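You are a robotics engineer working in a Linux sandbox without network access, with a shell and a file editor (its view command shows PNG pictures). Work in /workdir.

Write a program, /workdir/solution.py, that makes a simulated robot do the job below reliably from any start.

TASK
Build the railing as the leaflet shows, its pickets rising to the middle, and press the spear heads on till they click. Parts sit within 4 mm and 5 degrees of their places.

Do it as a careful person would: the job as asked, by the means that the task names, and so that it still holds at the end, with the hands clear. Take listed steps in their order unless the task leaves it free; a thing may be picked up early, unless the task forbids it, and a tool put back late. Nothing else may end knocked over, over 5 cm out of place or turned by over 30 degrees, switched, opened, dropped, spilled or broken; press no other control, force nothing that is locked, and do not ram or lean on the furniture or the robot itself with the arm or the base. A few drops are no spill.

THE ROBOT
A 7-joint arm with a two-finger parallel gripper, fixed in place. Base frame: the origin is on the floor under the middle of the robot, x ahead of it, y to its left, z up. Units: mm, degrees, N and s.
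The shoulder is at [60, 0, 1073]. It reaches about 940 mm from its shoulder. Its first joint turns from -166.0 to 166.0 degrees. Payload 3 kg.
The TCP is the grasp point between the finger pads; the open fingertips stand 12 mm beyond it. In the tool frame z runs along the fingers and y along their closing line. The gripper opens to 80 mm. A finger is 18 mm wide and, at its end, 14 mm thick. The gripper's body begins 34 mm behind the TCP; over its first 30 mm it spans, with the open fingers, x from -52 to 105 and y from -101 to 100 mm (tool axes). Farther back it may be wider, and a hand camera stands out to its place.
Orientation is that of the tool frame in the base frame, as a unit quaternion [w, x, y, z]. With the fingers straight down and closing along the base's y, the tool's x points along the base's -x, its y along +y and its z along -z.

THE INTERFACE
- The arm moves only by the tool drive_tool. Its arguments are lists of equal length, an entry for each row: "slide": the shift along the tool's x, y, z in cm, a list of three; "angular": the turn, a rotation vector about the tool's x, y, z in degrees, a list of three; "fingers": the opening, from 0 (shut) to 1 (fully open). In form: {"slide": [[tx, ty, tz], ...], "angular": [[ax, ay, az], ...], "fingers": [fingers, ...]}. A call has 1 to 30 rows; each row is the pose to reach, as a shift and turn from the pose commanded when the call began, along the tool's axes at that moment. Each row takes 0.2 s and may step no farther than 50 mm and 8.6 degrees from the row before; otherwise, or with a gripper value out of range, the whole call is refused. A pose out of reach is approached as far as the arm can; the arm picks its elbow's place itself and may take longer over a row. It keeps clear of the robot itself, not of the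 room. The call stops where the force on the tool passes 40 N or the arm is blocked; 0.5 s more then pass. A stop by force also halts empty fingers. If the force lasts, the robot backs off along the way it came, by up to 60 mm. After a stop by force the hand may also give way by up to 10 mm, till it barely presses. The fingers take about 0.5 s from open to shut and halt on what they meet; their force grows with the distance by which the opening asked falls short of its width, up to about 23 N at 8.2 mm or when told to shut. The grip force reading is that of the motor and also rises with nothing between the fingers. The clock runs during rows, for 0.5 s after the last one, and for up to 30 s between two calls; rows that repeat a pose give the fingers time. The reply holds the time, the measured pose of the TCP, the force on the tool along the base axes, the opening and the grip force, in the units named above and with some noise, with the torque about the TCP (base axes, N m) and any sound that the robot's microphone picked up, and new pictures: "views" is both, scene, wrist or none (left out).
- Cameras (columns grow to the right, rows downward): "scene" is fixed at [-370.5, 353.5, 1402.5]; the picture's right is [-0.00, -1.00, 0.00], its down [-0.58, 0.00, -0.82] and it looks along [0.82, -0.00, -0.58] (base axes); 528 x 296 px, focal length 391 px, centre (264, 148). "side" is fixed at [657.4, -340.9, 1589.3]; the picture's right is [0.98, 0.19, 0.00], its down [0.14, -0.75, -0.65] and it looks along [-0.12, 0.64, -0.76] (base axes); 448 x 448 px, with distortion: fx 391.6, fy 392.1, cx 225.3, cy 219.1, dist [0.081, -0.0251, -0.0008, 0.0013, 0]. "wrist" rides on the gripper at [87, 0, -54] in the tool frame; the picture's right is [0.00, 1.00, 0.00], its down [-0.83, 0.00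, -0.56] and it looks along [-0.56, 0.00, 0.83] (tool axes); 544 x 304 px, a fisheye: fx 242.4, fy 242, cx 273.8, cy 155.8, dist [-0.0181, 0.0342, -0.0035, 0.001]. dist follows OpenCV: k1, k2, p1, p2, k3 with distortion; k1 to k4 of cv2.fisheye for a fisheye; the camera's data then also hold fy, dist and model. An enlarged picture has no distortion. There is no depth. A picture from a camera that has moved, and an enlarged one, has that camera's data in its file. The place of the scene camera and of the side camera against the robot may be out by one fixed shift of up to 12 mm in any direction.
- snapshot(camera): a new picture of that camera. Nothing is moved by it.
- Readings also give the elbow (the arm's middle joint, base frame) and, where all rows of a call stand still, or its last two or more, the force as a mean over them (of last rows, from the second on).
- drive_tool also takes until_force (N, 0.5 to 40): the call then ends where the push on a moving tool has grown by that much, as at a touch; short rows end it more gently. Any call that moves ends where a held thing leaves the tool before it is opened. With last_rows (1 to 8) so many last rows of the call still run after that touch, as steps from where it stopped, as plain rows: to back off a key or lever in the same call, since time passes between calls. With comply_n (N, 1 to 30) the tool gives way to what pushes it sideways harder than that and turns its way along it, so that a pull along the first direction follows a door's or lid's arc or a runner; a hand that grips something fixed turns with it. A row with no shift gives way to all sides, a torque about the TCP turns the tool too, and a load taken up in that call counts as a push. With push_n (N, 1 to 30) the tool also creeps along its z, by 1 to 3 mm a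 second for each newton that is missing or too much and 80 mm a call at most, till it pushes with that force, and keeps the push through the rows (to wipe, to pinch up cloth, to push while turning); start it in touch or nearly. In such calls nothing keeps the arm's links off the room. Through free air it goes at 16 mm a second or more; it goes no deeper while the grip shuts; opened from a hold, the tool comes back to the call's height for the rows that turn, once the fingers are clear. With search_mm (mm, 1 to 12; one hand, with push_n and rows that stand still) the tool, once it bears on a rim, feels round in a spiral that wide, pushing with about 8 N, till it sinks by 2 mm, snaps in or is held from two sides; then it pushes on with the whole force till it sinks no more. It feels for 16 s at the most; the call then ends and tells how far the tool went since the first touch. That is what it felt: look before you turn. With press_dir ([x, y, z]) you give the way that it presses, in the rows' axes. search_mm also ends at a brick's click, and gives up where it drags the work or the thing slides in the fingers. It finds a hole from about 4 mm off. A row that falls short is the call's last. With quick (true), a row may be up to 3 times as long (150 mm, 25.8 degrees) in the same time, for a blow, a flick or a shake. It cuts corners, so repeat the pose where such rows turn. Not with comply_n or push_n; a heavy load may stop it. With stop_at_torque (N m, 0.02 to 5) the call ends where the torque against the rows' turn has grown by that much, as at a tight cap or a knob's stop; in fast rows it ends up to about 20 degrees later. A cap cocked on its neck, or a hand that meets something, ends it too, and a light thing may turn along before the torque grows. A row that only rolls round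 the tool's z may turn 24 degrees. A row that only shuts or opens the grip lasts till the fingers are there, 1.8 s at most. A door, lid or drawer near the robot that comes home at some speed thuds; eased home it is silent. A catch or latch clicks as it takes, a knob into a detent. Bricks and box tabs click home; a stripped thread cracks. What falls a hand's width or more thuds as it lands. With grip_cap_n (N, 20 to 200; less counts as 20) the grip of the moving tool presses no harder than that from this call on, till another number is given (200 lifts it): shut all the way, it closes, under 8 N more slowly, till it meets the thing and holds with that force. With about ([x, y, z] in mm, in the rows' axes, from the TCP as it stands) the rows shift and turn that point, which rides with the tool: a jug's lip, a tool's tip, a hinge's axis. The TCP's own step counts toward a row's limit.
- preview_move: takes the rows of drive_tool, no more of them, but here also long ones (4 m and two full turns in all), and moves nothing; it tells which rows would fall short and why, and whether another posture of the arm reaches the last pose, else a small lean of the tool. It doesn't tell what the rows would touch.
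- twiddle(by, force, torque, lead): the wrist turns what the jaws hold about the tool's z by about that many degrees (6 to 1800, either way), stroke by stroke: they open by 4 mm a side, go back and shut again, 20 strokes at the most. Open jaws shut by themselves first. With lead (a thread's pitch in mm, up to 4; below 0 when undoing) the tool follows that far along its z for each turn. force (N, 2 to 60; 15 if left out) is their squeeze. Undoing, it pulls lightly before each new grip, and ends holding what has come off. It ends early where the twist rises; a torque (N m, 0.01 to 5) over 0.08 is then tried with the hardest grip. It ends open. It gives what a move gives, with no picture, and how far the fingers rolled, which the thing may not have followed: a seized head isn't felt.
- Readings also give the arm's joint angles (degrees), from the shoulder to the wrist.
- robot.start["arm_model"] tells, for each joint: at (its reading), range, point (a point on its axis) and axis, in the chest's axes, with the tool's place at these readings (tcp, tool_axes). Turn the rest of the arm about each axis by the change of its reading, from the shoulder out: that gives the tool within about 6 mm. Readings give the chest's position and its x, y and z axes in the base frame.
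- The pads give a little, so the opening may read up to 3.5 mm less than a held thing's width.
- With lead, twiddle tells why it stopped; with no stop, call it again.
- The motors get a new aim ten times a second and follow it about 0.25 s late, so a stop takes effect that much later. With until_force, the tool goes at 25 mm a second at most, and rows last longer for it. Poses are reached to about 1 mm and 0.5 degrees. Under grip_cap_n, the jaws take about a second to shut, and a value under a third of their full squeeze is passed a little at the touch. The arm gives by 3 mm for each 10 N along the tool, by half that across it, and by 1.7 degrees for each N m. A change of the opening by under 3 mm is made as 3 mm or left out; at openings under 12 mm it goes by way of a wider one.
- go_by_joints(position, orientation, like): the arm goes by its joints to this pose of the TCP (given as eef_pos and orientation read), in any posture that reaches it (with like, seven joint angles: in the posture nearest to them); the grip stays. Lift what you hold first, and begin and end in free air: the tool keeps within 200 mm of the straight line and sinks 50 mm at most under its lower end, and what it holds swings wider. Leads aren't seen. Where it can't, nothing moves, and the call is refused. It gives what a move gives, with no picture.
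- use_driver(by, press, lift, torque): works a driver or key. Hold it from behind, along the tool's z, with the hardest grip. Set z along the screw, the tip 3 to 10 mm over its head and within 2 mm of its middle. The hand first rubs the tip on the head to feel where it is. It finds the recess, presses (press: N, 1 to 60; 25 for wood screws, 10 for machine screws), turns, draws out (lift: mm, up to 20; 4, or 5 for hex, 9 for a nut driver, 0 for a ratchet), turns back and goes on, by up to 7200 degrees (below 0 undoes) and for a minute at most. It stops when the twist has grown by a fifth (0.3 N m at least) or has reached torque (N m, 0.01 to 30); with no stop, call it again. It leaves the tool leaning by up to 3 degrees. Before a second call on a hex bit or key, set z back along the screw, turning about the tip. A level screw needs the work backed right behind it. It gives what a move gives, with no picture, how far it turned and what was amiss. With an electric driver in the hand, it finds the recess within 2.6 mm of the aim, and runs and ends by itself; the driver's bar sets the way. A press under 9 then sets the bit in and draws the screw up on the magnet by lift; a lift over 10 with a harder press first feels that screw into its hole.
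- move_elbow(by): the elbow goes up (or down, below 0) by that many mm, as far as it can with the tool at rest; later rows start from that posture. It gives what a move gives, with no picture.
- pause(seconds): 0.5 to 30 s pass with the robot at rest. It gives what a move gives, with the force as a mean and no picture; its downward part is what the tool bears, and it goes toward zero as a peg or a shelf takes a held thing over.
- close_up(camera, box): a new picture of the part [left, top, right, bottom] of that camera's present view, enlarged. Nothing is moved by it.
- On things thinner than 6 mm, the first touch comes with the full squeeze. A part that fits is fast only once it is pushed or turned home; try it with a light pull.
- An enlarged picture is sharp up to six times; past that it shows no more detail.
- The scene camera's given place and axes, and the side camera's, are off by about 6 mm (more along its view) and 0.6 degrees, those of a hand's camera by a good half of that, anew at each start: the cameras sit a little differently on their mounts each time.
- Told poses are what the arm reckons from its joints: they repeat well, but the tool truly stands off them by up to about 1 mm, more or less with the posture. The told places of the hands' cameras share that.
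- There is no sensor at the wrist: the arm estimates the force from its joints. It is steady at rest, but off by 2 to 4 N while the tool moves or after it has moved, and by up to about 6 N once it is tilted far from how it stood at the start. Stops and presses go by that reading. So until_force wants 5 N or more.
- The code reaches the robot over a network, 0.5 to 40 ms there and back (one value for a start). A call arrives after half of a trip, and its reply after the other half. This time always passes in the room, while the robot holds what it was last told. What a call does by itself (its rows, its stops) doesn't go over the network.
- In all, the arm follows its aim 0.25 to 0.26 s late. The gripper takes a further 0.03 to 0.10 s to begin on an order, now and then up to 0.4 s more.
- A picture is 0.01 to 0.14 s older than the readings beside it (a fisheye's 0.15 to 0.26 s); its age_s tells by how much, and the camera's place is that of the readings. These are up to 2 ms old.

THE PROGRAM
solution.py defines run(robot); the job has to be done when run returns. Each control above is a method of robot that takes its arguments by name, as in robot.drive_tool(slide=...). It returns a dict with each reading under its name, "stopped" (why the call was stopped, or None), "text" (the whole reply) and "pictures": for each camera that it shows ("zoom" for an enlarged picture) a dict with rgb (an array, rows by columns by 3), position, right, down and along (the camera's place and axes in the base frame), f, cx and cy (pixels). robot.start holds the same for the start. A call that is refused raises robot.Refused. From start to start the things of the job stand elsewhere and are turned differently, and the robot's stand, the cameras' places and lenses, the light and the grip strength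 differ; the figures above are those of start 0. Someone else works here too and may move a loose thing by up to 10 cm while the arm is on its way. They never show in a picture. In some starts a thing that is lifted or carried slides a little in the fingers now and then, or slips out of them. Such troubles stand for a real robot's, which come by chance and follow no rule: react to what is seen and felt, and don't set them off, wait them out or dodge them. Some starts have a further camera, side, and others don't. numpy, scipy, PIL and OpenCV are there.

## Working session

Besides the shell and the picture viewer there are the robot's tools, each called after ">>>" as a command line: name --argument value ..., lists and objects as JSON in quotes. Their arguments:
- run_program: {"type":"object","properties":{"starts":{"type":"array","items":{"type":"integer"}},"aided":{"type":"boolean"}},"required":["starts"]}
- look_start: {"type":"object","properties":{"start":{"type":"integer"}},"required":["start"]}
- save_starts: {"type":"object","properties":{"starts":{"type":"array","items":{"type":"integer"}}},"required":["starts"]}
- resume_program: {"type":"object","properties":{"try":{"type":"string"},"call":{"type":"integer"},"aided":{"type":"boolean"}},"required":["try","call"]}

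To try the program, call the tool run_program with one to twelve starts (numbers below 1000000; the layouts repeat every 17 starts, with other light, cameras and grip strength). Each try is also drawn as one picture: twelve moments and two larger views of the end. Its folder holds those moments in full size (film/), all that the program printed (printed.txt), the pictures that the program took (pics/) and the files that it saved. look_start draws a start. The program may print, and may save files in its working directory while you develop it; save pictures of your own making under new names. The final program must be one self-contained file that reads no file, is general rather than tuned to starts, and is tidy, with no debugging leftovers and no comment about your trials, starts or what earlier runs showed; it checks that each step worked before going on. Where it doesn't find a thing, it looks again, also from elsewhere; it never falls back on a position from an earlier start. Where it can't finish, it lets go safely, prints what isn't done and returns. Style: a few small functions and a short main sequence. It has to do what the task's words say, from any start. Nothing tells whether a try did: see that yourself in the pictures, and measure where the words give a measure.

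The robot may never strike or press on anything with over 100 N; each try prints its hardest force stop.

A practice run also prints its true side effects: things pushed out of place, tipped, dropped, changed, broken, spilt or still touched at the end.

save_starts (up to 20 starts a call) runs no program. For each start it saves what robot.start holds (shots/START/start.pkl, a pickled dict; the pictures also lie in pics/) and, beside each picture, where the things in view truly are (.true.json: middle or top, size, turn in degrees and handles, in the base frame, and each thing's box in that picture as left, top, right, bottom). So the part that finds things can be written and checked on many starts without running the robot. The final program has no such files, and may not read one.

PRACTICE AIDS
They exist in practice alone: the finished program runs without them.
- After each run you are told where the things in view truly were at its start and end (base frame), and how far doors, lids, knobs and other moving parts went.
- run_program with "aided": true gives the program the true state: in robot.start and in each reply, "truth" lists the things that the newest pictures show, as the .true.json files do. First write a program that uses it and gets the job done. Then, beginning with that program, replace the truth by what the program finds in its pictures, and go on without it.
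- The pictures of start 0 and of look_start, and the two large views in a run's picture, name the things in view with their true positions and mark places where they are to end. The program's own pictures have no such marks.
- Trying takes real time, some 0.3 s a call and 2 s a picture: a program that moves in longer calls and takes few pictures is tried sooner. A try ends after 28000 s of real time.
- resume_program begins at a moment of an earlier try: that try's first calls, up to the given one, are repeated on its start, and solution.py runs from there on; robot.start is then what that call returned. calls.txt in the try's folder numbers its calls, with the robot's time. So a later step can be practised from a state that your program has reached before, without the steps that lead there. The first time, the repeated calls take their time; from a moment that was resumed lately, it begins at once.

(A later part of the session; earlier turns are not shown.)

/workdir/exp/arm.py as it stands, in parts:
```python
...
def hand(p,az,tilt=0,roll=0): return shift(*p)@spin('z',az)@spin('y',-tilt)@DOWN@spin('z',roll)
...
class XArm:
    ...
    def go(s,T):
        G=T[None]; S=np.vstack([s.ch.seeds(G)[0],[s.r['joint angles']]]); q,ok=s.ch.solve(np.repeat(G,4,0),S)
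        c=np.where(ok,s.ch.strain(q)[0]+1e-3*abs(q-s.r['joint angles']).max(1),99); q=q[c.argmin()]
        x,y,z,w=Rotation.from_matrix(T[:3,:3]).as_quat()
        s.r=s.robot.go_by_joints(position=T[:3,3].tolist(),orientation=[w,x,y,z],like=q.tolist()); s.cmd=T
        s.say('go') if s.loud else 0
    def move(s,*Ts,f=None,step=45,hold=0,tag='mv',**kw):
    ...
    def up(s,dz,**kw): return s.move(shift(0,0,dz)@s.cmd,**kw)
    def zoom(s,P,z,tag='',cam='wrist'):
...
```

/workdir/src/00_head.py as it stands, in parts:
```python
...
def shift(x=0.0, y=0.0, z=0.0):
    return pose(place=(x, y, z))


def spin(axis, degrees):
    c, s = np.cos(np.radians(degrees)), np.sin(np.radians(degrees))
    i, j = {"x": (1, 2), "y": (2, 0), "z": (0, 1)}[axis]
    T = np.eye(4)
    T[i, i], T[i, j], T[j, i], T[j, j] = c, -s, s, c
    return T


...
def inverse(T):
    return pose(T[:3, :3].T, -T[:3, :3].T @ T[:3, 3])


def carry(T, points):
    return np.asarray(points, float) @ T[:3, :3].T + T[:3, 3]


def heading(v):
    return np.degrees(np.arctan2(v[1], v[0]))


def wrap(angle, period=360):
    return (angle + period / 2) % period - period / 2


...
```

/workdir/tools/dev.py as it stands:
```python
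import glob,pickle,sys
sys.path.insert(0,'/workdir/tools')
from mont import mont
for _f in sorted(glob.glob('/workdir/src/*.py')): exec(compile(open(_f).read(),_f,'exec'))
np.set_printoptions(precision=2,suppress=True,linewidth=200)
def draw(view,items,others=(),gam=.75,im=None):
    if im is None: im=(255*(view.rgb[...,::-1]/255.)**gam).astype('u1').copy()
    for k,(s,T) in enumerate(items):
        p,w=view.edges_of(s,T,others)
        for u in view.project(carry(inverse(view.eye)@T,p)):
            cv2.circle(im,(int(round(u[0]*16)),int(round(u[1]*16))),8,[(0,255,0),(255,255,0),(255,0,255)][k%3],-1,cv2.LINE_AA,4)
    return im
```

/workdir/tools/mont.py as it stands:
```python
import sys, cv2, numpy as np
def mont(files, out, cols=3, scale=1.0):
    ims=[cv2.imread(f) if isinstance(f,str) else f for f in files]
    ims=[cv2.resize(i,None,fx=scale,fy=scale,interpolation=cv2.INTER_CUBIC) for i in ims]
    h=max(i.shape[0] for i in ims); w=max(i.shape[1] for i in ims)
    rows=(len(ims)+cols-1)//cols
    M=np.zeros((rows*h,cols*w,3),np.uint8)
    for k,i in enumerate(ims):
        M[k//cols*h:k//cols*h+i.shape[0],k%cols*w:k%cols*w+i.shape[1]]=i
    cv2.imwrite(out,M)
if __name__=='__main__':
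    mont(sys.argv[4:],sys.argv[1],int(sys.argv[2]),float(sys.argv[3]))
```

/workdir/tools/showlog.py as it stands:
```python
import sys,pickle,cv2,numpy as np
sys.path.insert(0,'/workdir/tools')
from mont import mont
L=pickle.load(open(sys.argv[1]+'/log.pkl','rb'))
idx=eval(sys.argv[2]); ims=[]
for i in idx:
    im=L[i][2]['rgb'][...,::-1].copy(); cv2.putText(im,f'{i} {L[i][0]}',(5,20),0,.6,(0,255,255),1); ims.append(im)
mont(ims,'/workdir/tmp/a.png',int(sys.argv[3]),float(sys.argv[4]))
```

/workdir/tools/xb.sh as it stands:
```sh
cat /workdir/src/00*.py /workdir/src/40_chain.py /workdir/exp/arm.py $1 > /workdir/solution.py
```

```bash
cd /workdir && rm -f tmp/a.png && python -c "
import pickle
L=pickle.load(open('runs/007_start0/log.pkl','rb'))
for i,l in enumerate(L): print(i,l[0],l[1][:3,3].round(0),l[2]['rgb'].shape)
" && cat runs/007_start0/printed.txt | cut -c1-220 | tail -32; cat exp/dims.py exp/d1.py
```

```text
0 collar [452. 370. 995.] (544, 544, 3)
1 side [453. 372. 966.] (448, 448, 3)
2 collar [546. 284. 955.] (544, 544, 3)
3 side [546. 284. 937.] (448, 448, 3)
4 collar [358. 458. 955.] (544, 544, 3)
5 side [359. 457. 936.] (448, 448, 3)
6 chan [452. 370. 986.] (544, 544, 3)
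7 chan [453. 371. 928.] (296, 528, 3)
8 chan [452. 370. 986.] (296, 528, 3)
9 ring [385. 434. 950.] (544, 544, 3)
10 ring [381. 434. 957.] (296, 528, 3)
11 ring [430. 391. 950.] (544, 544, 3)
12 ring [429. 392. 976.] (296, 528, 3)
13 ring [476. 349. 950.] (544, 544, 3)
14 ring [476. 348. 977.] (296, 528, 3)
15 ring [522. 306. 950.] (544, 544, 3)
16 ring [522. 305. 958.] (296, 528, 3)
17 flat [ 451.  370. 1003.] (296, 528, 3)
18 spear [590. -58. 822.] (544, 544, 3)
19 spear [447. 365. 979.] (544, 544, 3)
20 spear [447. 365. 964.] (544, 544, 3)
21 spear [428. 345. 978.] (544, 544, 3)
22 all [428. 345. 978.] (296, 528, 3)
rgrip t 194.6 p [694.1 247.1 802.2] err [ 0.08  0.11 -0.2  -0.09  0.07  0.08] F [0.1, 0.8, 4.0] Tq [-0.16, 0.01, -0.11] gap 11.7 23.2  mean force: [-0.1, 0.89, 4.09] stops so far: 1
ring t 202.9 p [430.  391.5 917.2] err [ -1.45   0.63 -33.2   -0.17  -0.43   0.07] F [2.3, -0.6, 1.0] Tq [-0.13, 0.06, 0.09] gap 11.7 23.0 stopped in row 2: the force on the tool changed by as much as was asked; the comm
STOP
let t 204.4 p [428.6 391.6 917.1] err [ 1.1  -0.88  0.09  0.32  0.49 -0.  ] F [0.4, -0.8, 3.0] Tq [0.12, 0.08, 0.08] gap 27.5 0.0  mean force: [0.51, -0.79, 2.77] stops so far: 1
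rgrip t 213.6 p [652.  154.6 802. ] err [-0.4  -0.06  0.    0.24  0.1  -0.08] F [-1.6, 0.2, 1.0] Tq [-0.23, -0.13, -0.09] gap 11.7 23.2  mean force: [-1.6, 0.18, 0.91] stops so far: 1
ring t 225.2 p [475.6 348.8 917.3] err [ -0.08  -0.23 -33.3   -0.04  -0.11   0.21] F [0.9, -0.7, 1.2] Tq [-0.08, 0.14, 0.12] gap 11.7 22.9 stopped in row 2: the force on the tool changed by as much as was asked; the comm
STOP
let t 226.5 p [475.6 348.7 917.4] err [ 0.07  0.07 -0.1   0.    0.    0.  ] F [0.6, -0.6, 0.8] Tq [-0.1, 0.12, 0.13] gap 27.5 0.2  mean force: [0.7, -0.68, 0.85] stops so far: 1
rgrip t 238.0 p [706.7 163.9 802.3] err [-0.05 -0.31 -0.3  -0.09  0.07 -0.01] F [0.3, 1.2, 3.4] Tq [-0.11, 0.12, 0.11] gap 11.7 23.1  mean force: [0.29, 1.14, 3.42] stops so far: 1
ring t 250.5 p [522.7 305.7 897.1] err [ -0.23  -0.55 -13.1    0.02  -0.26  -0.19] F [-0.2, 0.8, 2.4] Tq [-0.1, 0.06, 0.16] gap 11.7 23.2 stopped in row 2: the force on the tool changed by as much as was asked; the comma
STOP
let t 252.0 p [522.7 305.7 897.1] err [0. 0. 0. 0. 0. 0.] F [-0.1, 0.5, 1.5] Tq [-0.14, 0.06, 0.15] gap 27.5 0.0  mean force: [-0.1, 0.48, 1.6] stops so far: 1
cgrip t 263.8 p [306.  241.9 762. ] err [-0.07 -0.07  0.   -0.26 -0.01 -0.03] F [1.2, 0.6, 1.9] Tq [0.11, 0.22, -0.1] gap 24.0 23.1  mean force: [1.07, 0.65, 2.02] stops so far: 1
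flat t 271.8 p [452.2 370.8 943.9] err [  0.19   0.5  -18.9    0.23   0.28   0.17] F [0.7, 0.6, 1.5] Tq [-0.09, 0.12, 0.09] gap 24.0 23.1 stopped in row 2: the force on the tool changed by as much as was asked; the comma
STOP
let t 273.8 p [452.1 370.9 943.9] err [ 0.14  0.01  0.   -0.38 -0.34 -0.  ] F [-1.0, 2.8, 2.8] Tq [-0.26, 0.01, 0.04] gap 39.8 0.0  mean force: [-0.53, 2.2, 2.75] stops so far: 1
sdown t 285.2 p [590.2 -58.2 772.1] err [-11.11  -0.1  -11.37   0.07   0.31  -0.05] F [-0.3, 0.6, 2.1] Tq [-0.13, 0.23, -0.03] gap 35.9 0.1 stopped in row 1: the force on the tool changed by as much as was asked; the com
STOP
sgrip t 286.6 p [590.1 -58.1 772.5] err [-0.19  0.05 -0.38 -0.14 -0.23  0.08] F [1.2, 0.9, 0.6] Tq [-0.17, 0.19, -0.13] gap 0.0 18.2  mean force: [1.09, 0.87, 0.88] stops so far: 1
press t 298.6 p [446.7 364.8 976.6] err [-0.12 -0.16 -0.07  0.02 -0.01 -0.06] F [0.7, -1.1, 0.9] Tq [-0.08, 0.21, 0.2] gap 0.0 17.5  stops so far: 1
press t 299.5 p [446.9 364.9 974.3] err [ 0.17 -0.08 -0.07 -0.08  0.02 -0.22] F [1.3, -2.1, 2.3] Tq [-0.13, 0.31, 0.32] gap 0.0 18.1  stops so far: 1
press t 300.5 p [447.  364.6 972.2] err [ 0.34  0.2  -0.47 -0.08  0.02 -0.22] F [1.8, -2.3, 2.1] Tq [-0.03, 0.31, 0.34] gap 0.0 17.8  stops so far: 1
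press t 301.4 p [446.6 364.2 970.2] err [ 0.28  0.18 -1.22  0.02 -0.01 -0.06] F [2.7, -3.8, 3.0] Tq [0.08, 0.38, 0.41] gap 0.0 17.8  stops so far: 1
press t 302.3 p [446.6 364.6 968.7] err [ 1.18 -0.1  -1.73  0.02  0.07 -0.18] F [1.2, -4.2, 6.0] Tq [0.04, 0.27, 0.35] gap 0.0 17.8  stops so far: 1
press t 303.2 p [446.9 364.8 966.8] err [ 1.85 -0.01 -1.92 -0.05  0.3  -0.25] F [1.2, -3.7, 7.9] Tq [-0.05, 0.33, 0.26] gap 0.0 18.3  stops so far: 1
press t 304.2 p [446.9 364.9 965.7] err [ 2.88 -0.08 -2.88  0.02  0.48 -0.28] F [1.3, -3.3, 9.7] Tq [0.01, 0.29, 0.26] gap 0.0 18.3  stops so far: 1
press t 305.1 p [446.9 364.8 965.4] err [ 4.35 -0.01 -4.51 -0.1   0.69 -0.21] F [1.0, -3.5, 13.4] Tq [0.04, 0.25, 0.26] gap 0.0 18.2  stops so far: 1
press t 306.0 p [446.8 364.8 965.2] err [ 5.9  -0.09 -6.21 -0.1   1.1  -0.31] F [0.6, -4.0, 19.0] Tq [0.1, 0.19, 0.27] gap 0.0 18.2  stops so far: 1
press t 306.9 p [446.7 364.8 964.8] err [ 7.31 -0.16 -7.77 -0.07  1.38 -0.35] F [0.4, -4.9, 22.7] Tq [0.13, 0.13, 0.26] gap 0.0 18.2  stops so far: 1
press t 307.8 p [446.7 364.8 964.7] err [ 8.98 -0.16 -9.5  -0.19  1.59 -0.28] F [-0.1, -5.4, 26.6] Tq [0.16, 0.1, 0.26] gap 0.0 17.9  stops so far: 1
press t 308.8 p [446.7 364.7 964.5] err [ 10.52  -0.09 -11.2   -0.16   1.87  -0.32] F [-0.8, -5.7, 30.6] Tq [0.19, 0.05, 0.26] gap 0.0 18.1  stops so far: 1
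let t 311.1 p [446.3 365.  965.3] err [ 11.04  -0.59 -11.81  -0.23   2.1   -0.4 ] F [0.3, -2.8, -0.7] Tq [0.02, 0.18, 0.14] gap 36.1 0.0  mean force: [-0.13, -2.87, -0.32] stops so far: 1
exec(open('/workdir/tools/dev.py').read())
from scipy.spatial import cKDTree
import inspect
UP=(0,0,1)
def fitdims(make,free,groups,T0,spread=(2,2,1,.3,.3,1),first=(3,2,1.5),others=lambda T:[],name=''):
    D={k:v.default for k,v in inspect.signature(make).parameters.items()}
    Ts=[T0.copy() for g in groups]; S=make(**D)
    for i,g in enumerate(groups):
        for re in (first,(1,.6,.4,.3)):
            T=Ts[i]; pairs=[(v,*v.edges_of(S,T,others(T))) for v in g]
            x,q=settle(pairs,lambda x:[inverse(v.eye)@T@nudge(x) for v in g],spread,re); Ts[i]=T@nudge(x)
    for reach in (1,.8,.6,.5,.4,.3,.25,.2,.2):
        S=make(**D); P=[make(**{**D,k:D[k]+.004}).points for k in free]; trees=[cKDTree(p) for p in P]
        n=len(free)+6*len(groups); J=[];M=[];C=[];Rr=[]
        for i,g in enumerate(groups):
            for v in g:
                p,w=v.edges_of(S,Ts[i],others(Ts[i]))
                if len(p)<3: continue
                Cm=inverse(v.eye)@Ts[i]; px,nr=v.lines(Cm,p,w); rp=max(1,reach*v.f/carry(Cm,p)[:,2].mean())
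                m,c=v.nearest_edge(px,nr,rp); j=np.zeros((len(p),n))
                for k in range(len(free)):
                    dd,ii=trees[k].query(p); j[:,k]=np.sum((v.project(carry(Cm,P[k][ii]))-px)*nr,1)/.004*(dd<.03)
                for k in range(6): j[:,len(free)+6*i+k]=np.sum((v.project(carry(Cm@nudge(np.eye(6)[k]*.01),p))-px)*nr,1)/.01
                J.append(j);M.append(m);C.append(c);Rr.append(np.full(len(p),rp))
        J,M,C,Rr=map(np.concatenate,(J,M,C,Rr)); x=np.zeros(n); sp=np.r_[np.full(len(free),1.),np.tile(spread,len(groups))]
        x0=np.r_[np.zeros(len(free)),np.concatenate([apart(T0,T) for T in Ts])]
        for _ in range(5):
            r=(M-J@x)/Rr; w=C/(1+2*r*r)**2/Rr**2; x=np.linalg.solve(J.T@(J*w[:,None])+np.diag(sp**-2.),J.T@(w*M)-x0/sp**2)
        for k,f in enumerate(free): D[f]+=x[k]
        Ts=[T@nudge(x[len(free)+6*i:][:6]) for i,T in enumerate(Ts)]
    print(name,{k:round(float(D[k]),2) for k in free},'q',np.mean(C*(abs(r)<1)).round(2)); [print('   ',apart(T0,T)) for T in Ts]
    S=make(**D)
    return [draw(v,[(S,T)],others(T)) for g,T in zip(groups,Ts) for v in g]
exec(open('exp/dims.py').read())
L=pickle.load(open('runs/005_start0/log.pkl','rb'))
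V=[View(l[2]) for l in L]; fx=pickle.load(open('tmp/fix0.pkl','rb'))[3:]
for v in V: v.eye=v.told@nudge(fx)
def base(pitch=64,w=26,h=38,fh=6,ho=14,L=160,fy=70,fx=120,hd=9,hy=52,hx=140,hi=11,hz=1.5):
    return Shape([box(-L,L,-w/2,w/2,fh,h),box(fx,L,-fy,fy,0,fh),box(-L,-fx,-fy,fy,0,fh)],[(square(ho,h,k*pitch),UP) for k in range(-2,3)]+[(square(hi,h-hz,k*pitch),UP) for k in range(-2,3)]+[(circle(hd,fh,i*hx,j*hy,12),UP) for i in (1,-1) for j in (1,-1)])
a=fitdims(base,'pitch w h fh ho fy fx hd hy hx hi hz'.split(),[V[4*g+1:4*g+4] for g in range(4)],shift(452,370,740)@spin('z',-42.75),name='base')
def flat(pitch=64,w=24,h=5,ho=13.4,hi=11.6,hz=1,L=150):
    return Shape([box(-L,L,-w/2,w/2,0,h)],[(square(ho,h,k*pitch),UP) for k in range(-2,3)]+[(square(hi,h-hz,k*pitch),UP) for k in range(-2,3)])
G=[V[16+3*g+1:16+3*g+3] for g in range(3)]
b=fitdims(flat,'pitch w h ho hi hz'.split(),G,shift(306,242,754)@spin('z',-47),name='flat')
def chan(pitch=64,w=24,h=10,web=4,ho=13.4,L=150,i0=7,i1=9.5,zc=7.5):
    fl=[np.array([(x,s*y,z) for x in (-L,L) for y,z in ((i0,0),(w/2,0),(w/2,h),(i1,h),(i0,zc))]) for s in (1,-1)]
    return Shape([box(-L,L,-i0,i0,0,web)]+fl,[(square(ho,web,k*pitch),UP) for k in range(-2,3)])
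c=fitdims(chan,'pitch w h web ho i0 i1 zc'.split(),G,shift(347,280,754)@spin('z',-47),name='chan')
def collar(r0=24,z0=6,r1=19,z1=11,rb=30,zb=25,ho=13,hi=11,hz=1.2,r2=26,z2=17,r3=29,z3=21):
    return Shape([stack(circle,(r0,0),(r0,z0),(r1,z1)),stack(circle,(r0,50),(r0,50-z0),(r1,50-z1)),stack(circle,(r1,z1),(r2,z2),(r3,z3),(rb,zb),(r3,50-z3),(r2,50-z2),(r1,50-z1))],[(square(ho,50),UP),(square(hi,50-hz),UP)],1.5)
d=fitdims(collar,'r0 z0 r1 z1 ho hi hz r2 r3'.split(),[[v] for v in V[25:28]],shift(223,429,740)@spin('z',-176),spread=(2,2,.3,.3,.3,2),name='collar')
def spear(w=16.6,z0=19.5,w1=17,z1=22.5,wn=8,zn=26.5,wp=18,zp=33,wt=2.5,L=58):
    return Shape([stack(square,(w,0),(w,z0)),stack(square,(w1,z0),(w1,z1),(wn,zn)),stack(square,(wn,zn),(wp,zp),(wt,L))],[],1)
e=fitdims(spear,'w z0 w1 z1 wn zn wp zp wt L'.split(),[[v] for v in V[28:31]],shift(575,-51,749)@spin('z',-25)@spin('y',-89)@shift(0,0,-29),spread=(.2,2,2,2,.5,.3),name='spear')
mont([b[0],c[2],c[4],d[0],e[1],e[2]],'tmp/a.png',3,1.2)
```

View /workdir/runs/007_start0/film.png

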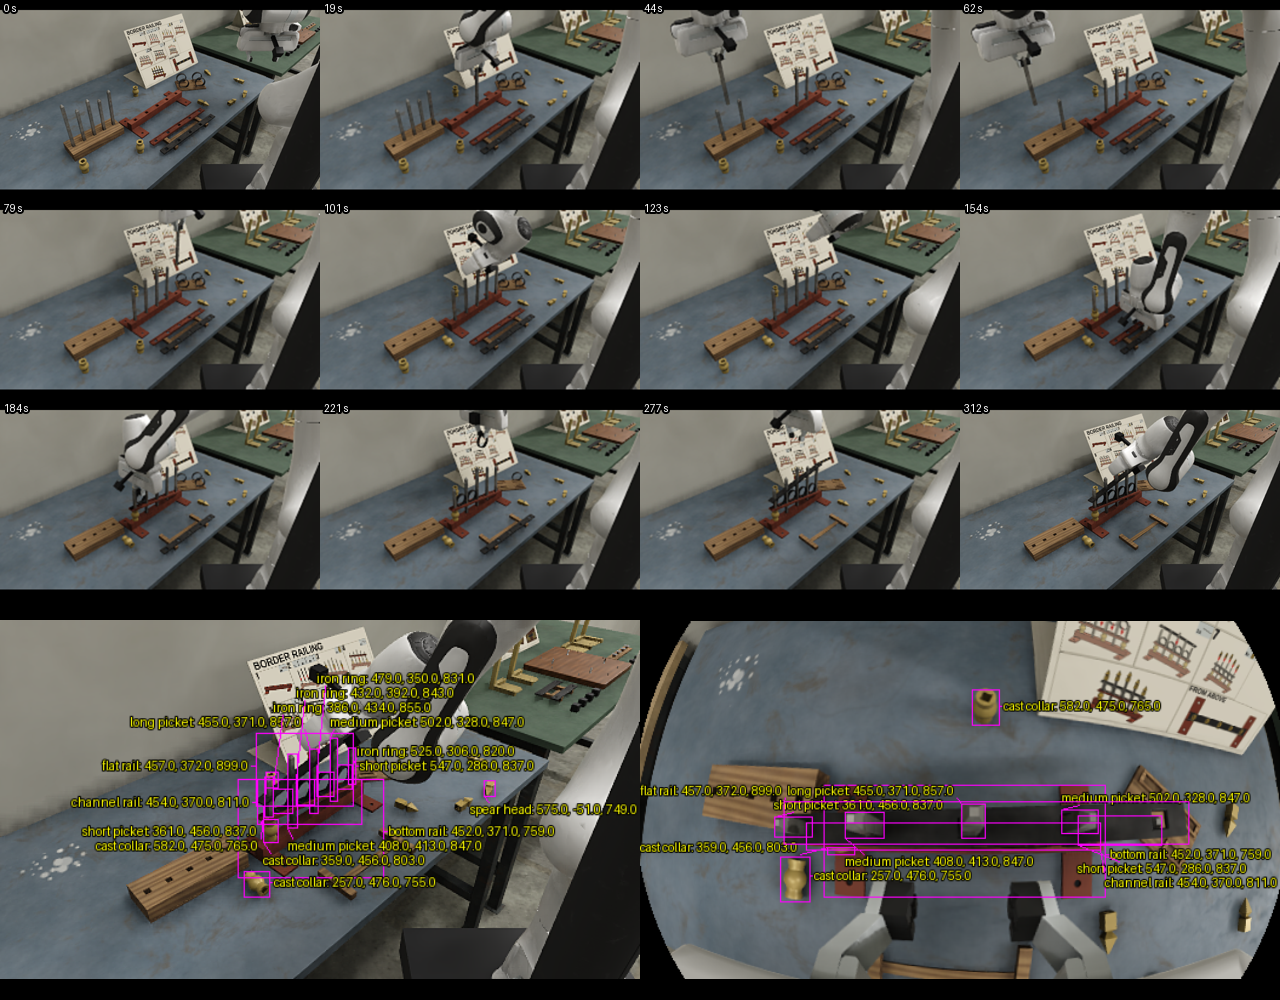

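```bash
cd /workdir && rm -f tmp/a.png && python tools/showlog.py runs/007_start0 "[0,1,2,4,5,6,9,18,19]" 3 0.8; cat runs/007_start0/printed.txt | cut -c1-330 | head -32; ls start0/pics runs/007_start0/film
```

```text
picket t 16.6 p [452.3 371.6 948.7] err [ -1.16   0.66 -14.7    0.08  -0.47   0.07] F [1.1, 0.6, 2.2] Tq [-0.02, -0.08, 0.2] gap 9.9 22.7 stopped in row 1: the force on the tool changed by as much as was asked; the commanded pose now lies on the row's line, as far along as the tool got stopped in row 1: the force on the tool cha
STOP
picket t 34.3 p [499.4 327.5 928.5] err [ -0.75   0.14 -14.5    0.2   -0.16   0.07] F [0.7, 0.7, 3.2] Tq [-0.05, 0.13, 0.01] gap 9.9 22.8 stopped in row 1: the force on the tool changed by as much as was asked; the commanded pose now lies on the row's line, as far along as the tool got stopped in row 1: the force on the tool cha
STOP
picket t 50.5 p [405.4 414.6 927.7] err [ -0.9    0.29 -13.7    0.35  -0.22  -0.04] F [-0.3, 0.1, 2.3] Tq [0.12, 0.13, 0.02] gap 9.9 22.9 stopped in row 1: the force on the tool changed by as much as was asked; the commanded pose now lies on the row's line, as far along as the tool got stopped in row 1: the force on the tool cha
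STOP
picket t 67.2 p [358.4 458.  908.5] err [ -0.86   0.26 -14.5   -0.12  -0.3    0.12] F [1.2, 3.4, 2.9] Tq [-0.33, 0.07, 0.05] gap 9.9 23.3 stopped in row 1: the force on the tool changed by as much as was asked; the commanded pose now lies on the row's line, as far along as the tool got stopped in row 1: the force on the tool cha
STOP
picket t 83.7 p [546.7 284.5 908.1] err [ -1.28   0.22 -14.1    0.05  -0.1   -0.14] F [0.1, 1.8, 2.2] Tq [-0.12, 0.05, 0.07] gap 9.9 23.4 stopped in row 1: the force on the tool changed by as much as was asked; the commanded pose now lies on the row's line, as far along as the tool got stopped in row 1: the force on the tool cha
STOP
cgrip t 93.9 p [222.8 428.9 764.9] err [-0.13 -0.21  0.01 -0.03  0.11 -0.01] F [1.6, -2.9, 3.0] Tq [-0.09, 0.23, 0.33] gap 0.0 18.0  mean force: [0.95, -2.64, 2.93]
collar t 101.3 p [453.3 372.  966. ] err [ 53.83  -0.2  -50.82   0.01   0.6   -0.09] F [3.8, 1.0, 3.9] Tq [-0.08, 0.32, 0.11] gap 0.0 18.5 stopped in row 2: the force on the tool changed by as much as was asked; the commanded pose now lies on the row's line, as far along as the tool got stopped in row 2: the force on the tool ch
STOP
let t 103.7 p [454.1 372.6 965.7] err [ 0.47  0.18  0.91  0.11 -0.25 -0.02] F [2.9, -0.4, 0.5] Tq [-0.09, 0.37, 0.16] gap 52.4 0.2  mean force: [2.83, -0.91, 0.67]
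mv t 114.7 p [585.  475.3 844.1] err [ 57.96   0.95 -53.91   0.21   0.79   0.15] F [1.5, -2.2, -1.8] Tq [-0.02, 0.15, 0.29] gap 52.4 0.0 stopped in row 7: the arm was blocked (forearm on something outside); the commanded pose is now the measured one the forearm leant on something, up to 22 N stops so far: 1 stopped in row 7: the
STOP
cgrip t 116.0 p [585.3 475.5 844.5] err [ 0.53 -0.06 -0.02  0.06 -0.36  0.32] F [0.5, -2.8, -0.9] Tq [-0.02, 0.12, 0.28] gap 0.0 17.2  mean force: [0.89, -3.0, -1.21] the forearm leant on something, up to 18 N stops so far: 1
collar t 126.3 p [546.4 283.7 937.4] err [ 60.73   0.1  -60.04   0.16   0.25  -0.09] F [0.6, -1.5, 3.8] Tq [-0.27, 0.23, 0.26] gap 0.0 17.6 stopped in row 1: the force on the tool changed by as much as was asked; the commanded pose now lies on the row's line, as far along as the tool got stops so far: 1 stopped in row 1: the for
STOP
let t 127.8 p [546.2 283.5 937.2] err [-0.34 -0.01 -0.06  0.    0.    0.  ] F [0.1, -1.4, 1.9] Tq [-0.3, 0.23, 0.22] gap 51.9 0.0  mean force: [0.18, -1.5, 2.1] stops so far: 1
cgrip t 137.6 p [137.3 608.1 765. ] err [-0.1   0.28 -0.1   0.01 -0.18 -0.08] F [1.0, -1.9, 4.0] Tq [-0.08, -0.11, 0.09] gap 30.1 23.1  mean force: [0.88, -1.89, 3.96] stops so far: 1
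collar t 145.8 p [359.  456.9 935.7] err [ 58.53   0.46 -59.84  -0.26  -0.37   0.12] F [0.3, -0.5, 4.0] Tq [-0.43, -0.29, 0.15] gap 30.1 23.2 stopped in row 1: the force on the tool changed by as much as was asked; the commanded pose now lies on the row's line, as far along as the tool got stops so far: 1 stopped in row 1: the f
STOP
let t 147.1 p [358.6 456.6 936. ] err [ 0.27 -0.49 -0.15  0.22  0.14  0.25] F [1.6, -0.7, 4.1] Tq [-0.34, -0.11, 0.21] gap 52.1 0.0  mean force: [1.43, -0.71, 4.11] heard: thud stops so far: 1
cgrip t 155.4 p [346.9 279.7 764.1] err [-0.14  0.15 -0.1  -0.11  0.05 -0.03] F [3.1, 0.5, 3.2] Tq [0.04, 0.31, 0.13] gap 24.0 22.8  mean force: [2.93, 0.19, 2.96] stops so far: 1
chan t 163.5 p [452.8 370.7 928. ] err [-0.32  0.84 -3.    0.04  0.11  0.32] F [0.5, -0.4, 5.6] Tq [-0.08, 0.02, 0.2] gap 24.0 22.6  stops so far: 1
let t 165.5 p [452.8 370.6 928.1] err [-0.38  0.76 -3.1   0.19  0.17  0.32] F [-0.5, 0.4, 3.2] Tq [-0.14, -0.05, 0.15] gap 40.0 0.1  mean force: [-0.45, 0.39, 2.91] stops so far: 1
rgrip t 174.8 p [638.7 237.9 802.1] err [-0.05 -0.31 -0.1  -0.16 -0.01 -0.01] F [-0.3, 0.0, 1.2] Tq [-0.15, 0.11, -0.05] gap 11.7 23.1  mean force: [-0.29, 0.11, 1.27] stops so far: 1
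ring t 184.1 p [384.2 434.9 897.3] err [ -2.36   1.41 -13.3   -0.02  -0.36   0.17] F [1.3, -0.3, 3.5] Tq [-0.26, -0.03, 0.13] gap 11.7 23.7 stopped in row 2: the force on the tool changed by as much as was asked; the commanded pose now lies on the row's line, as far along as the tool got stops so far: 1 stopped in row 2: the for
STOP
let t 186.4 p [381.3 435.  897.2] err [ 2.19 -1.9   0.09 -0.13  0.3  -0.11] F [0.9, 0.0, 1.6] Tq [-0.09, 0.28, 0.06] gap 27.5 0.1  mean force: [0.32, -0.02, 2.28] stops so far: 1
rgrip t 194.6 p [694.1 247.1 802.2] err [ 0.08  0.11 -0.2  -0.09  0.07  0.08] F [0.1, 0.8, 4.0] Tq [-0.16, 0.01, -0.11] gap 11.7 23.2  mean force: [-0.1, 0.89, 4.09] stops so far: 1
runs/007_start0/film:
00_0s.png
01_19s.png
02_44s.png
03_62s.png
04_79s.png
05_101s.png
06_123s.png
07_154s.png
08_184s.png
09_221s.png
10_277s.png
11_312s.png

start0/pics:
000_scene.json
000_scene.png
000_side.json
000_side.png
000_wrist.json
000_wrist.png
```

View /workdir/tmp/a.png

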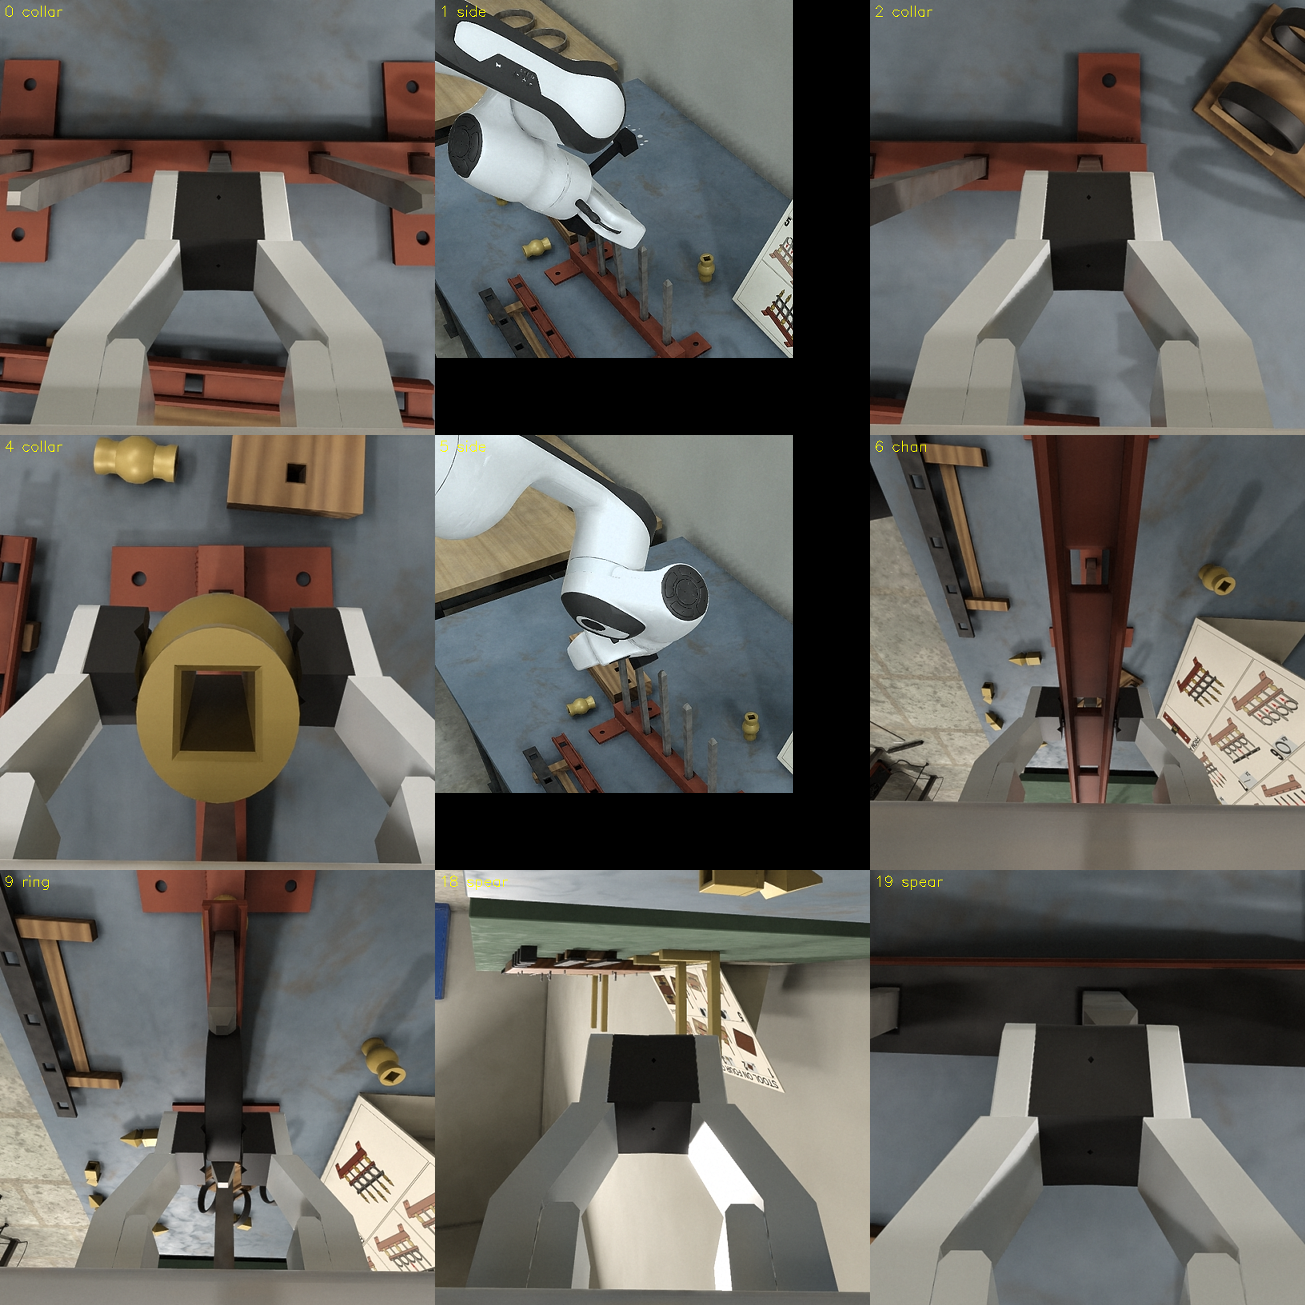

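```bash
cd /workdir && cat > exp/e4.py <<'EOF'
def run(robot):
    a=XArm(robot)
    def via(T,z=1090):
        U=a.cmd.copy(); U[2,3]=max(z,U[2,3]); a.move(U); V=T.copy(); V[2,3]=max(z,T[2,3]); a.go(V); a.move(T,hold=1)
    B=shift(452,370.3,740)@spin('z',-42.75); at=lambda k,z: carry(B,[64*k,0,z-740])
    a.move(f=.7); via(hand(at(0,766),-42.75),1000); a.move(f=0,hold=3,tag='grip'); a.up(15,hold=4,tag='lift'); a.up(60,hold=10,tag='lift'); a.zoom(at(0,850),1.5,'base')
    a.up(-70,hold=1,tag='lower'); a.up(-10,until_force=10,tag='down'); a.move(f=.7,hold=2); a.up(100)
    for P,L,k in [((219,665),210,0),((333,541),190,1)]:
        a.move(f=.3); via(hand([*P,745+L-14],43)); a.move(f=0,hold=2)
        via(hand(at(k,783+L-14),47.25)); a.up(-45,until_force=10,tag='picket'); a.move(f=.3,hold=1)
    S=shift(575,-51,749)@spin('z',-25)@spin('y',-89)@shift(0,0,-29)
    g=hand(carry(S,[0,0,12])+[0,0,7.5],-25,45,180); G=inverse(S)@g
    a.move(f=.45); via(g@shift(0,0,-40)); a.zoom(S[:3,3],3,'spear'); a.move(g,until_force=8,tag='sdown'); a.move(f=0,hold=2,tag='sgrip'); a.up(50,hold=1); a.zoom(a.cmd[:3,3],3,'spear')
    for yaw in range(0,360,90):
        T=shift(*at(0,967))@spin('z',-42.75+yaw)@G
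        if abs(wrap(heading(T[:3,2])-47))<10: break
    via(T); a.zoom(at(0,965),4,'spear')
    for i in range(16):
        a.up(-2.5,hold=1,tag='press')
        if i%3==2: a.zoom(at(0,955),4,'spear')
        if 'heard' in a.r or a.r['force'][2]>33: break
    a.zoom(at(0,955),4,'spear'); a.move(f=.45,hold=2,tag='let'); a.move(a.cmd@shift(0,0,-40),hold=1); a.zoom(at(0,965),4,'spear'); a.zoom(at(0,900),3,'all','scene')
    a.zoom(at(1,935),5,'tip')
EOF
bash tools/xb.sh exp/e4.py
```

```text
(no output)
```

>>> run_program --starts '[0]' --aided true

```text
start 0: the program ran to its end; ended at 78 s after 64 calls; force stops 3, the hardest at 81 N; side effects: none; picture: runs/008_start0/film.png
truly, at the start (base frame, mm): bottom rail middle [452.0, 371.0, 759.0], turned -43.0 degrees; short picket middle [247.0, 634.0, 830.0], turned -47.0 degrees; medium picket middle [333.0, 541.0, 840.0], turned -47.0 degrees; long picket middle [219.0, 665.0, 850.0], turned -47.0 degrees; medium picket middle [276.0, 603.0, 840.0], turned -47.0 degrees; short picket middle [304.0, 572.0, 830.0], turned -47.0 degrees; cast collar middle [223.0, 429.0, 765.0], turned -176.0 degrees; cast collar middle [582.0, 475.0, 765.0], turned 114.0 degrees; cast collar middle [137.0, 608.0, 765.0], turned -45.0 degrees; channel rail middle [347.0, 280.0, 759.0], turned -47.0 degrees; flat rail middle [306.0, 242.0, 756.0], turned -47.0 degrees; iron ring middle [639.0, 238.0, 774.0], turned -81.0 degrees; iron ring middle [694.0, 247.0, 774.0], turned -81.0 degrees; iron ring middle [652.0, 155.0, 774.0], turned -81.0 degrees; iron ring middle [707.0, 164.0, 774.0], turned -81.0 degrees; spear head middle [575.0, -51.0, 749.0], turned -25.0 degrees
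truly, at the end (base frame, mm): bottom rail middle [452.0, 371.0, 759.0], turned -43.0 degrees; short picket middle [248.0, 634.0, 830.0], turned -47.0 degrees; medium picket middle [498.0, 327.0, 847.0], turned -43.0 degrees; long picket middle [452.0, 371.0, 857.0], turned -43.0 degrees; medium picket middle [277.0, 603.0, 840.0], turned -47.0 degrees; short picket middle [305.0, 572.0, 830.0], turned -47.0 degrees; cast collar middle [223.0, 429.0, 765.0], turned -176.0 degrees; cast collar middle [582.0, 475.0, 765.0], turned 114.0 degrees; cast collar middle [137.0, 608.0, 765.0], turned -45.0 degrees; channel rail middle [347.0, 280.0, 759.0], turned -47.0 degrees; flat rail middle [306.0, 242.0, 756.0], turned -47.0 degrees; iron ring middle [639.0, 238.0, 774.0], turned -81.0 degrees; iron ring middle [694.0, 247.0, 774.0], turned -81.0 degrees; iron ring middle [652.0, 155.0, 774.0], turned -81.0 degrees; iron ring middle [707.0, 164.0, 774.0], turned -81.0 degrees; spear head middle [452.0, 371.0, 972.0], turned -132.0 degrees
s the tool got stops so far: 3, the hardest at 81 N stopped in row 1: the force on the tool changed by as much as was asked; the commanded pose now lies on the row's line, as far along as the tool got
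STOP
sdown t 55.5 p [590.4 -58.  755.7] err [-0.41 -0.16  0.3   0.02 -0.09 -0.14] F [-0.2, 1.2, 0.0] Tq [-0.32, 0.2, 0.06] gap 35.9 0.1  stops so far: 3, the hardest at 81 N
sgrip t 56.8 p [590.4 -57.9 755.7] err [-0.44 -0.25  0.27  0.03  0.05 -0.1 ] F [-0.2, 1.3, 0.0] Tq [-0.33, 0.2, 0.05] gap 16.7 22.8  mean force: [-0.17, 1.33, 0.05] stops so far: 3, the hardest at 81 N
press t 67.0 p [447.  365.1 976.4] err [-0.05  0.14  0.37 -0.26 -0.05 -0.08] F [-0.1, -1.5, -2.0] Tq [-0.2, 0.05, 0.19] gap 16.7 23.2  stops so far: 3, the hardest at 81 N
press t 68.0 p [447.2 364.8 974.4] err [-0.33 -0.21 -0.05 -0.26 -0.05 -0.08] F [1.4, -1.5, -1.1] Tq [-0.22, 0.17, 0.27] gap 16.7 23.4  stops so far: 3, the hardest at 81 N
press t 68.9 p [446.9 364.8 971.5] err [ 0.09  0.01  0.09 -0.26 -0.05 -0.08] F [2.2, -1.8, -0.7] Tq [-0.23, 0.29, 0.38] gap 16.7 23.3  stops so far: 3, the hardest at 81 N
press t 69.8 p [446.9 364.9 969.5] err [-0.31  0.08 -0.22 -0.26 -0.05 -0.08] F [1.3, -1.1, -1.8] Tq [-0.27, 0.1, 0.29] gap 16.7 23.0  stops so far: 3, the hardest at 81 N
press t 70.8 p [446.8 364.8 967.4] err [-0.48  0.09 -0.6  -0.26 -0.05 -0.08] F [2.3, -1.1, 1.2] Tq [-0.23, 0.22, 0.31] gap 16.7 23.1  stops so far: 3, the hardest at 81 N
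press t 71.7 p [446.4 365.5 965.7] err [-1.21  0.85 -1.01 -0.33 -0.23 -0.1 ] F [3.1, -1.8, 4.1] Tq [-0.16, 0.19, 0.34] gap 16.7 23.2  stops so far: 3, the hardest at 81 N
press t 72.6 p [447.2 365.4 962.4] err [-1.    0.2  -0.11 -0.22 -0.07  0.02] F [0.4, -1.1, 3.0] Tq [-0.24, 0.04, 0.15] gap 16.7 23.1  stops so far: 3, the hardest at 81 N
press t 73.6 p [447.4 364.7 961.2] err [-1.63 -0.42 -1.3  -0.25 -0.35 -0.02] F [0.3, -1.7, 8.1] Tq [-0.24, 0.08, 0.17] gap 16.7 23.1  stops so far: 3, the hardest at 81 N
press t 74.5 p [447.7 364.7 960. ] err [-2.68 -0.64 -2.1  -0.11 -0.4  -0.08] F [1.5, -1.6, 11.7] Tq [-0.26, 0.13, 0.25] gap 16.7 23.4  stops so far: 3, the hardest at 81 N
press t 75.4 p [447.5 365.  957. ] err [-2.39 -0.29 -1.68 -0.19 -0.29 -0.16] F [2.1, -3.7, 8.3] Tq [-0.1, 0.19, 0.4] gap 16.7 23.0  heard: snap stops so far: 3, the hardest at 81 N
let t 77.2 p [447.3 365.1 957. ] err [-2.35 -0.08 -1.72 -0.29 -0.33 -0.12] F [1.9, -3.1, 0.1] Tq [-0.13, 0.19, 0.32] gap 35.9 0.1  mean force: [1.89, -3.1, 0.29] stops so far: 3, the hardest at 81 N
```

```bash
cd /workdir && cut -c1-330 runs/008_start0/printed.txt | head -16; head -24 runs/008_start0/calls.txt | cut -c1-200; rm -f tmp/a.png && python tools/showlog.py runs/008_start0 "range(9)" 3 0.8
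```

```text
grip t 8.0 p [452.1 370.5 765.8] err [ 0.06  0.21  0.2   0.04  0.11 -0.04] F [-1.2, 1.8, 2.2] Tq [0.04, 0.03, 0.12] gap 26.0 23.3  mean force: [-0.96, 1.89, 2.28]
lift t 9.6 p [451.7 370.3 773. ] err [ 0.22 -0.2   8.    0.19  0.17 -0.04] F [-0.6, -0.4, -23.1] Tq [0.06, -0.04, -0.07] gap 26.0 22.5  mean force: [0.33, 0.64, -21.82]
lift t 10.7 p [454.  371.9 845.6] err [-0.38  2.53 -4.6  -0.94  0.12 -0.04] F [-0.1, -0.1, 2.6] Tq [0.04, 0.12, -0.06] gap 16.1 0.0 stopped in row 4: the force on the tool passed its limit at 40 N (the readings are from after the stop); the commanded pose is now the measured one mean force: [0.52, 2.09, -28.49] stops so far: 1, 
STOP
lower t 11.8 p [452.1 371.  790.9] err [  0.82  -1.7  -15.33   0.98  -0.01   0.  ] F [-1.4, 1.7, 0.4] Tq [-0.1, -0.06, 0.14] gap 0.0 17.8 stopped in row 3: the force on the tool passed its limit at 81 N (the readings are from after the stop); the commanded pose is now the measured one stops so far: 2, the hardest at 81 N stopped
STOP
down t 12.4 p [451.3 370.1 791.7] err [ -0.    -1.21 -10.8   -0.21   0.08  -0.  ] F [0.3, -0.3, 2.4] Tq [0.02, 0.06, 0.06] gap 0.0 18.6 stopped in row 1: the force on the tool passed its limit at 40 N (the readings are from after the stop); the commanded pose is now the measured one stops so far: 3, the hardest at 81 N stopped i
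STOP
picket t 30.6 p [453.  371.1 948.6] err [ -1.27  -0.19 -14.6   -0.11  -0.05   0.07] F [-0.3, -0.2, 3.0] Tq [0.03, 0.15, 0.18] gap 9.9 23.0 stopped in row 1: the force on the tool changed by as much as was asked; the commanded pose now lies on the row's line, as far along as the tool got stops so far: 3, the hardest at 81 N stopp
STOP
picket t 44.9 p [499.5 327.  927.9] err [ -0.45  -0.27 -13.9   -0.1   -0.05   0.12] F [0.2, 1.8, 1.4] Tq [-0.13, 0.0, 0.16] gap 9.9 22.8 stopped in row 1: the force on the tool changed by as much as was asked; the commanded pose now lies on the row's line, as far along as the tool got stops so far: 3, the hardest at 81 N stopped
STOP
sdown t 55.5 p [590.4 -58.  755.7] err [-0.41 -0.16  0.3   0.02 -0.09 -0.14] F [-0.2, 1.2, 0.0] Tq [-0.32, 0.2, 0.06] gap 35.9 0.1  stops so far: 3, the hardest at 81 N
sgrip t 56.8 p [590.4 -57.9 755.7] err [-0.44 -0.25  0.27  0.03  0.05 -0.1 ] F [-0.2, 1.3, 0.0] Tq [-0.33, 0.2, 0.05] gap 16.7 22.8  mean force: [-0.17, 1.33, 0.05] stops so far: 3, the hardest at 81 N
press t 67.0 p [447.  365.1 976.4] err [-0.05  0.14  0.37 -0.26 -0.05 -0.08] F [-0.1, -1.5, -2.0] Tq [-0.2, 0.05, 0.19] gap 16.7 23.2  stops so far: 3, the hardest at 81 N
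press t 68.0 p [447.2 364.8 974.4] err [-0.33 -0.21 -0.05 -0.26 -0.05 -0.08] F [1.4, -1.5, -1.1] Tq [-0.22, 0.17, 0.27] gap 16.7 23.4  stops so far: 3, the hardest at 81 N
1 1.0 s drive_tool
2 1.7 s drive_tool
3 4.6 s go_by_joints
4 6.5 s drive_tool
5 8.0 s drive_tool
6 9.6 s drive_tool
7 10.7 s drive_tool
8 10.7 s close_up
9 11.8 s drive_tool
10 12.4 s drive_tool
11 13.9 s drive_tool
12 15.1 s drive_tool
13 16.0 s drive_tool
14 17.5 s drive_tool
15 19.5 s go_by_joints
16 21.1 s drive_tool
17 22.4 s drive_tool
18 23.7 s drive_tool
19 26.3 s go_by_joints
20 28.4 s drive_tool
21 30.6 s drive_tool
22 31.8 s drive_tool
23 32.5 s drive_tool
24 33.8 s drive_tool
```

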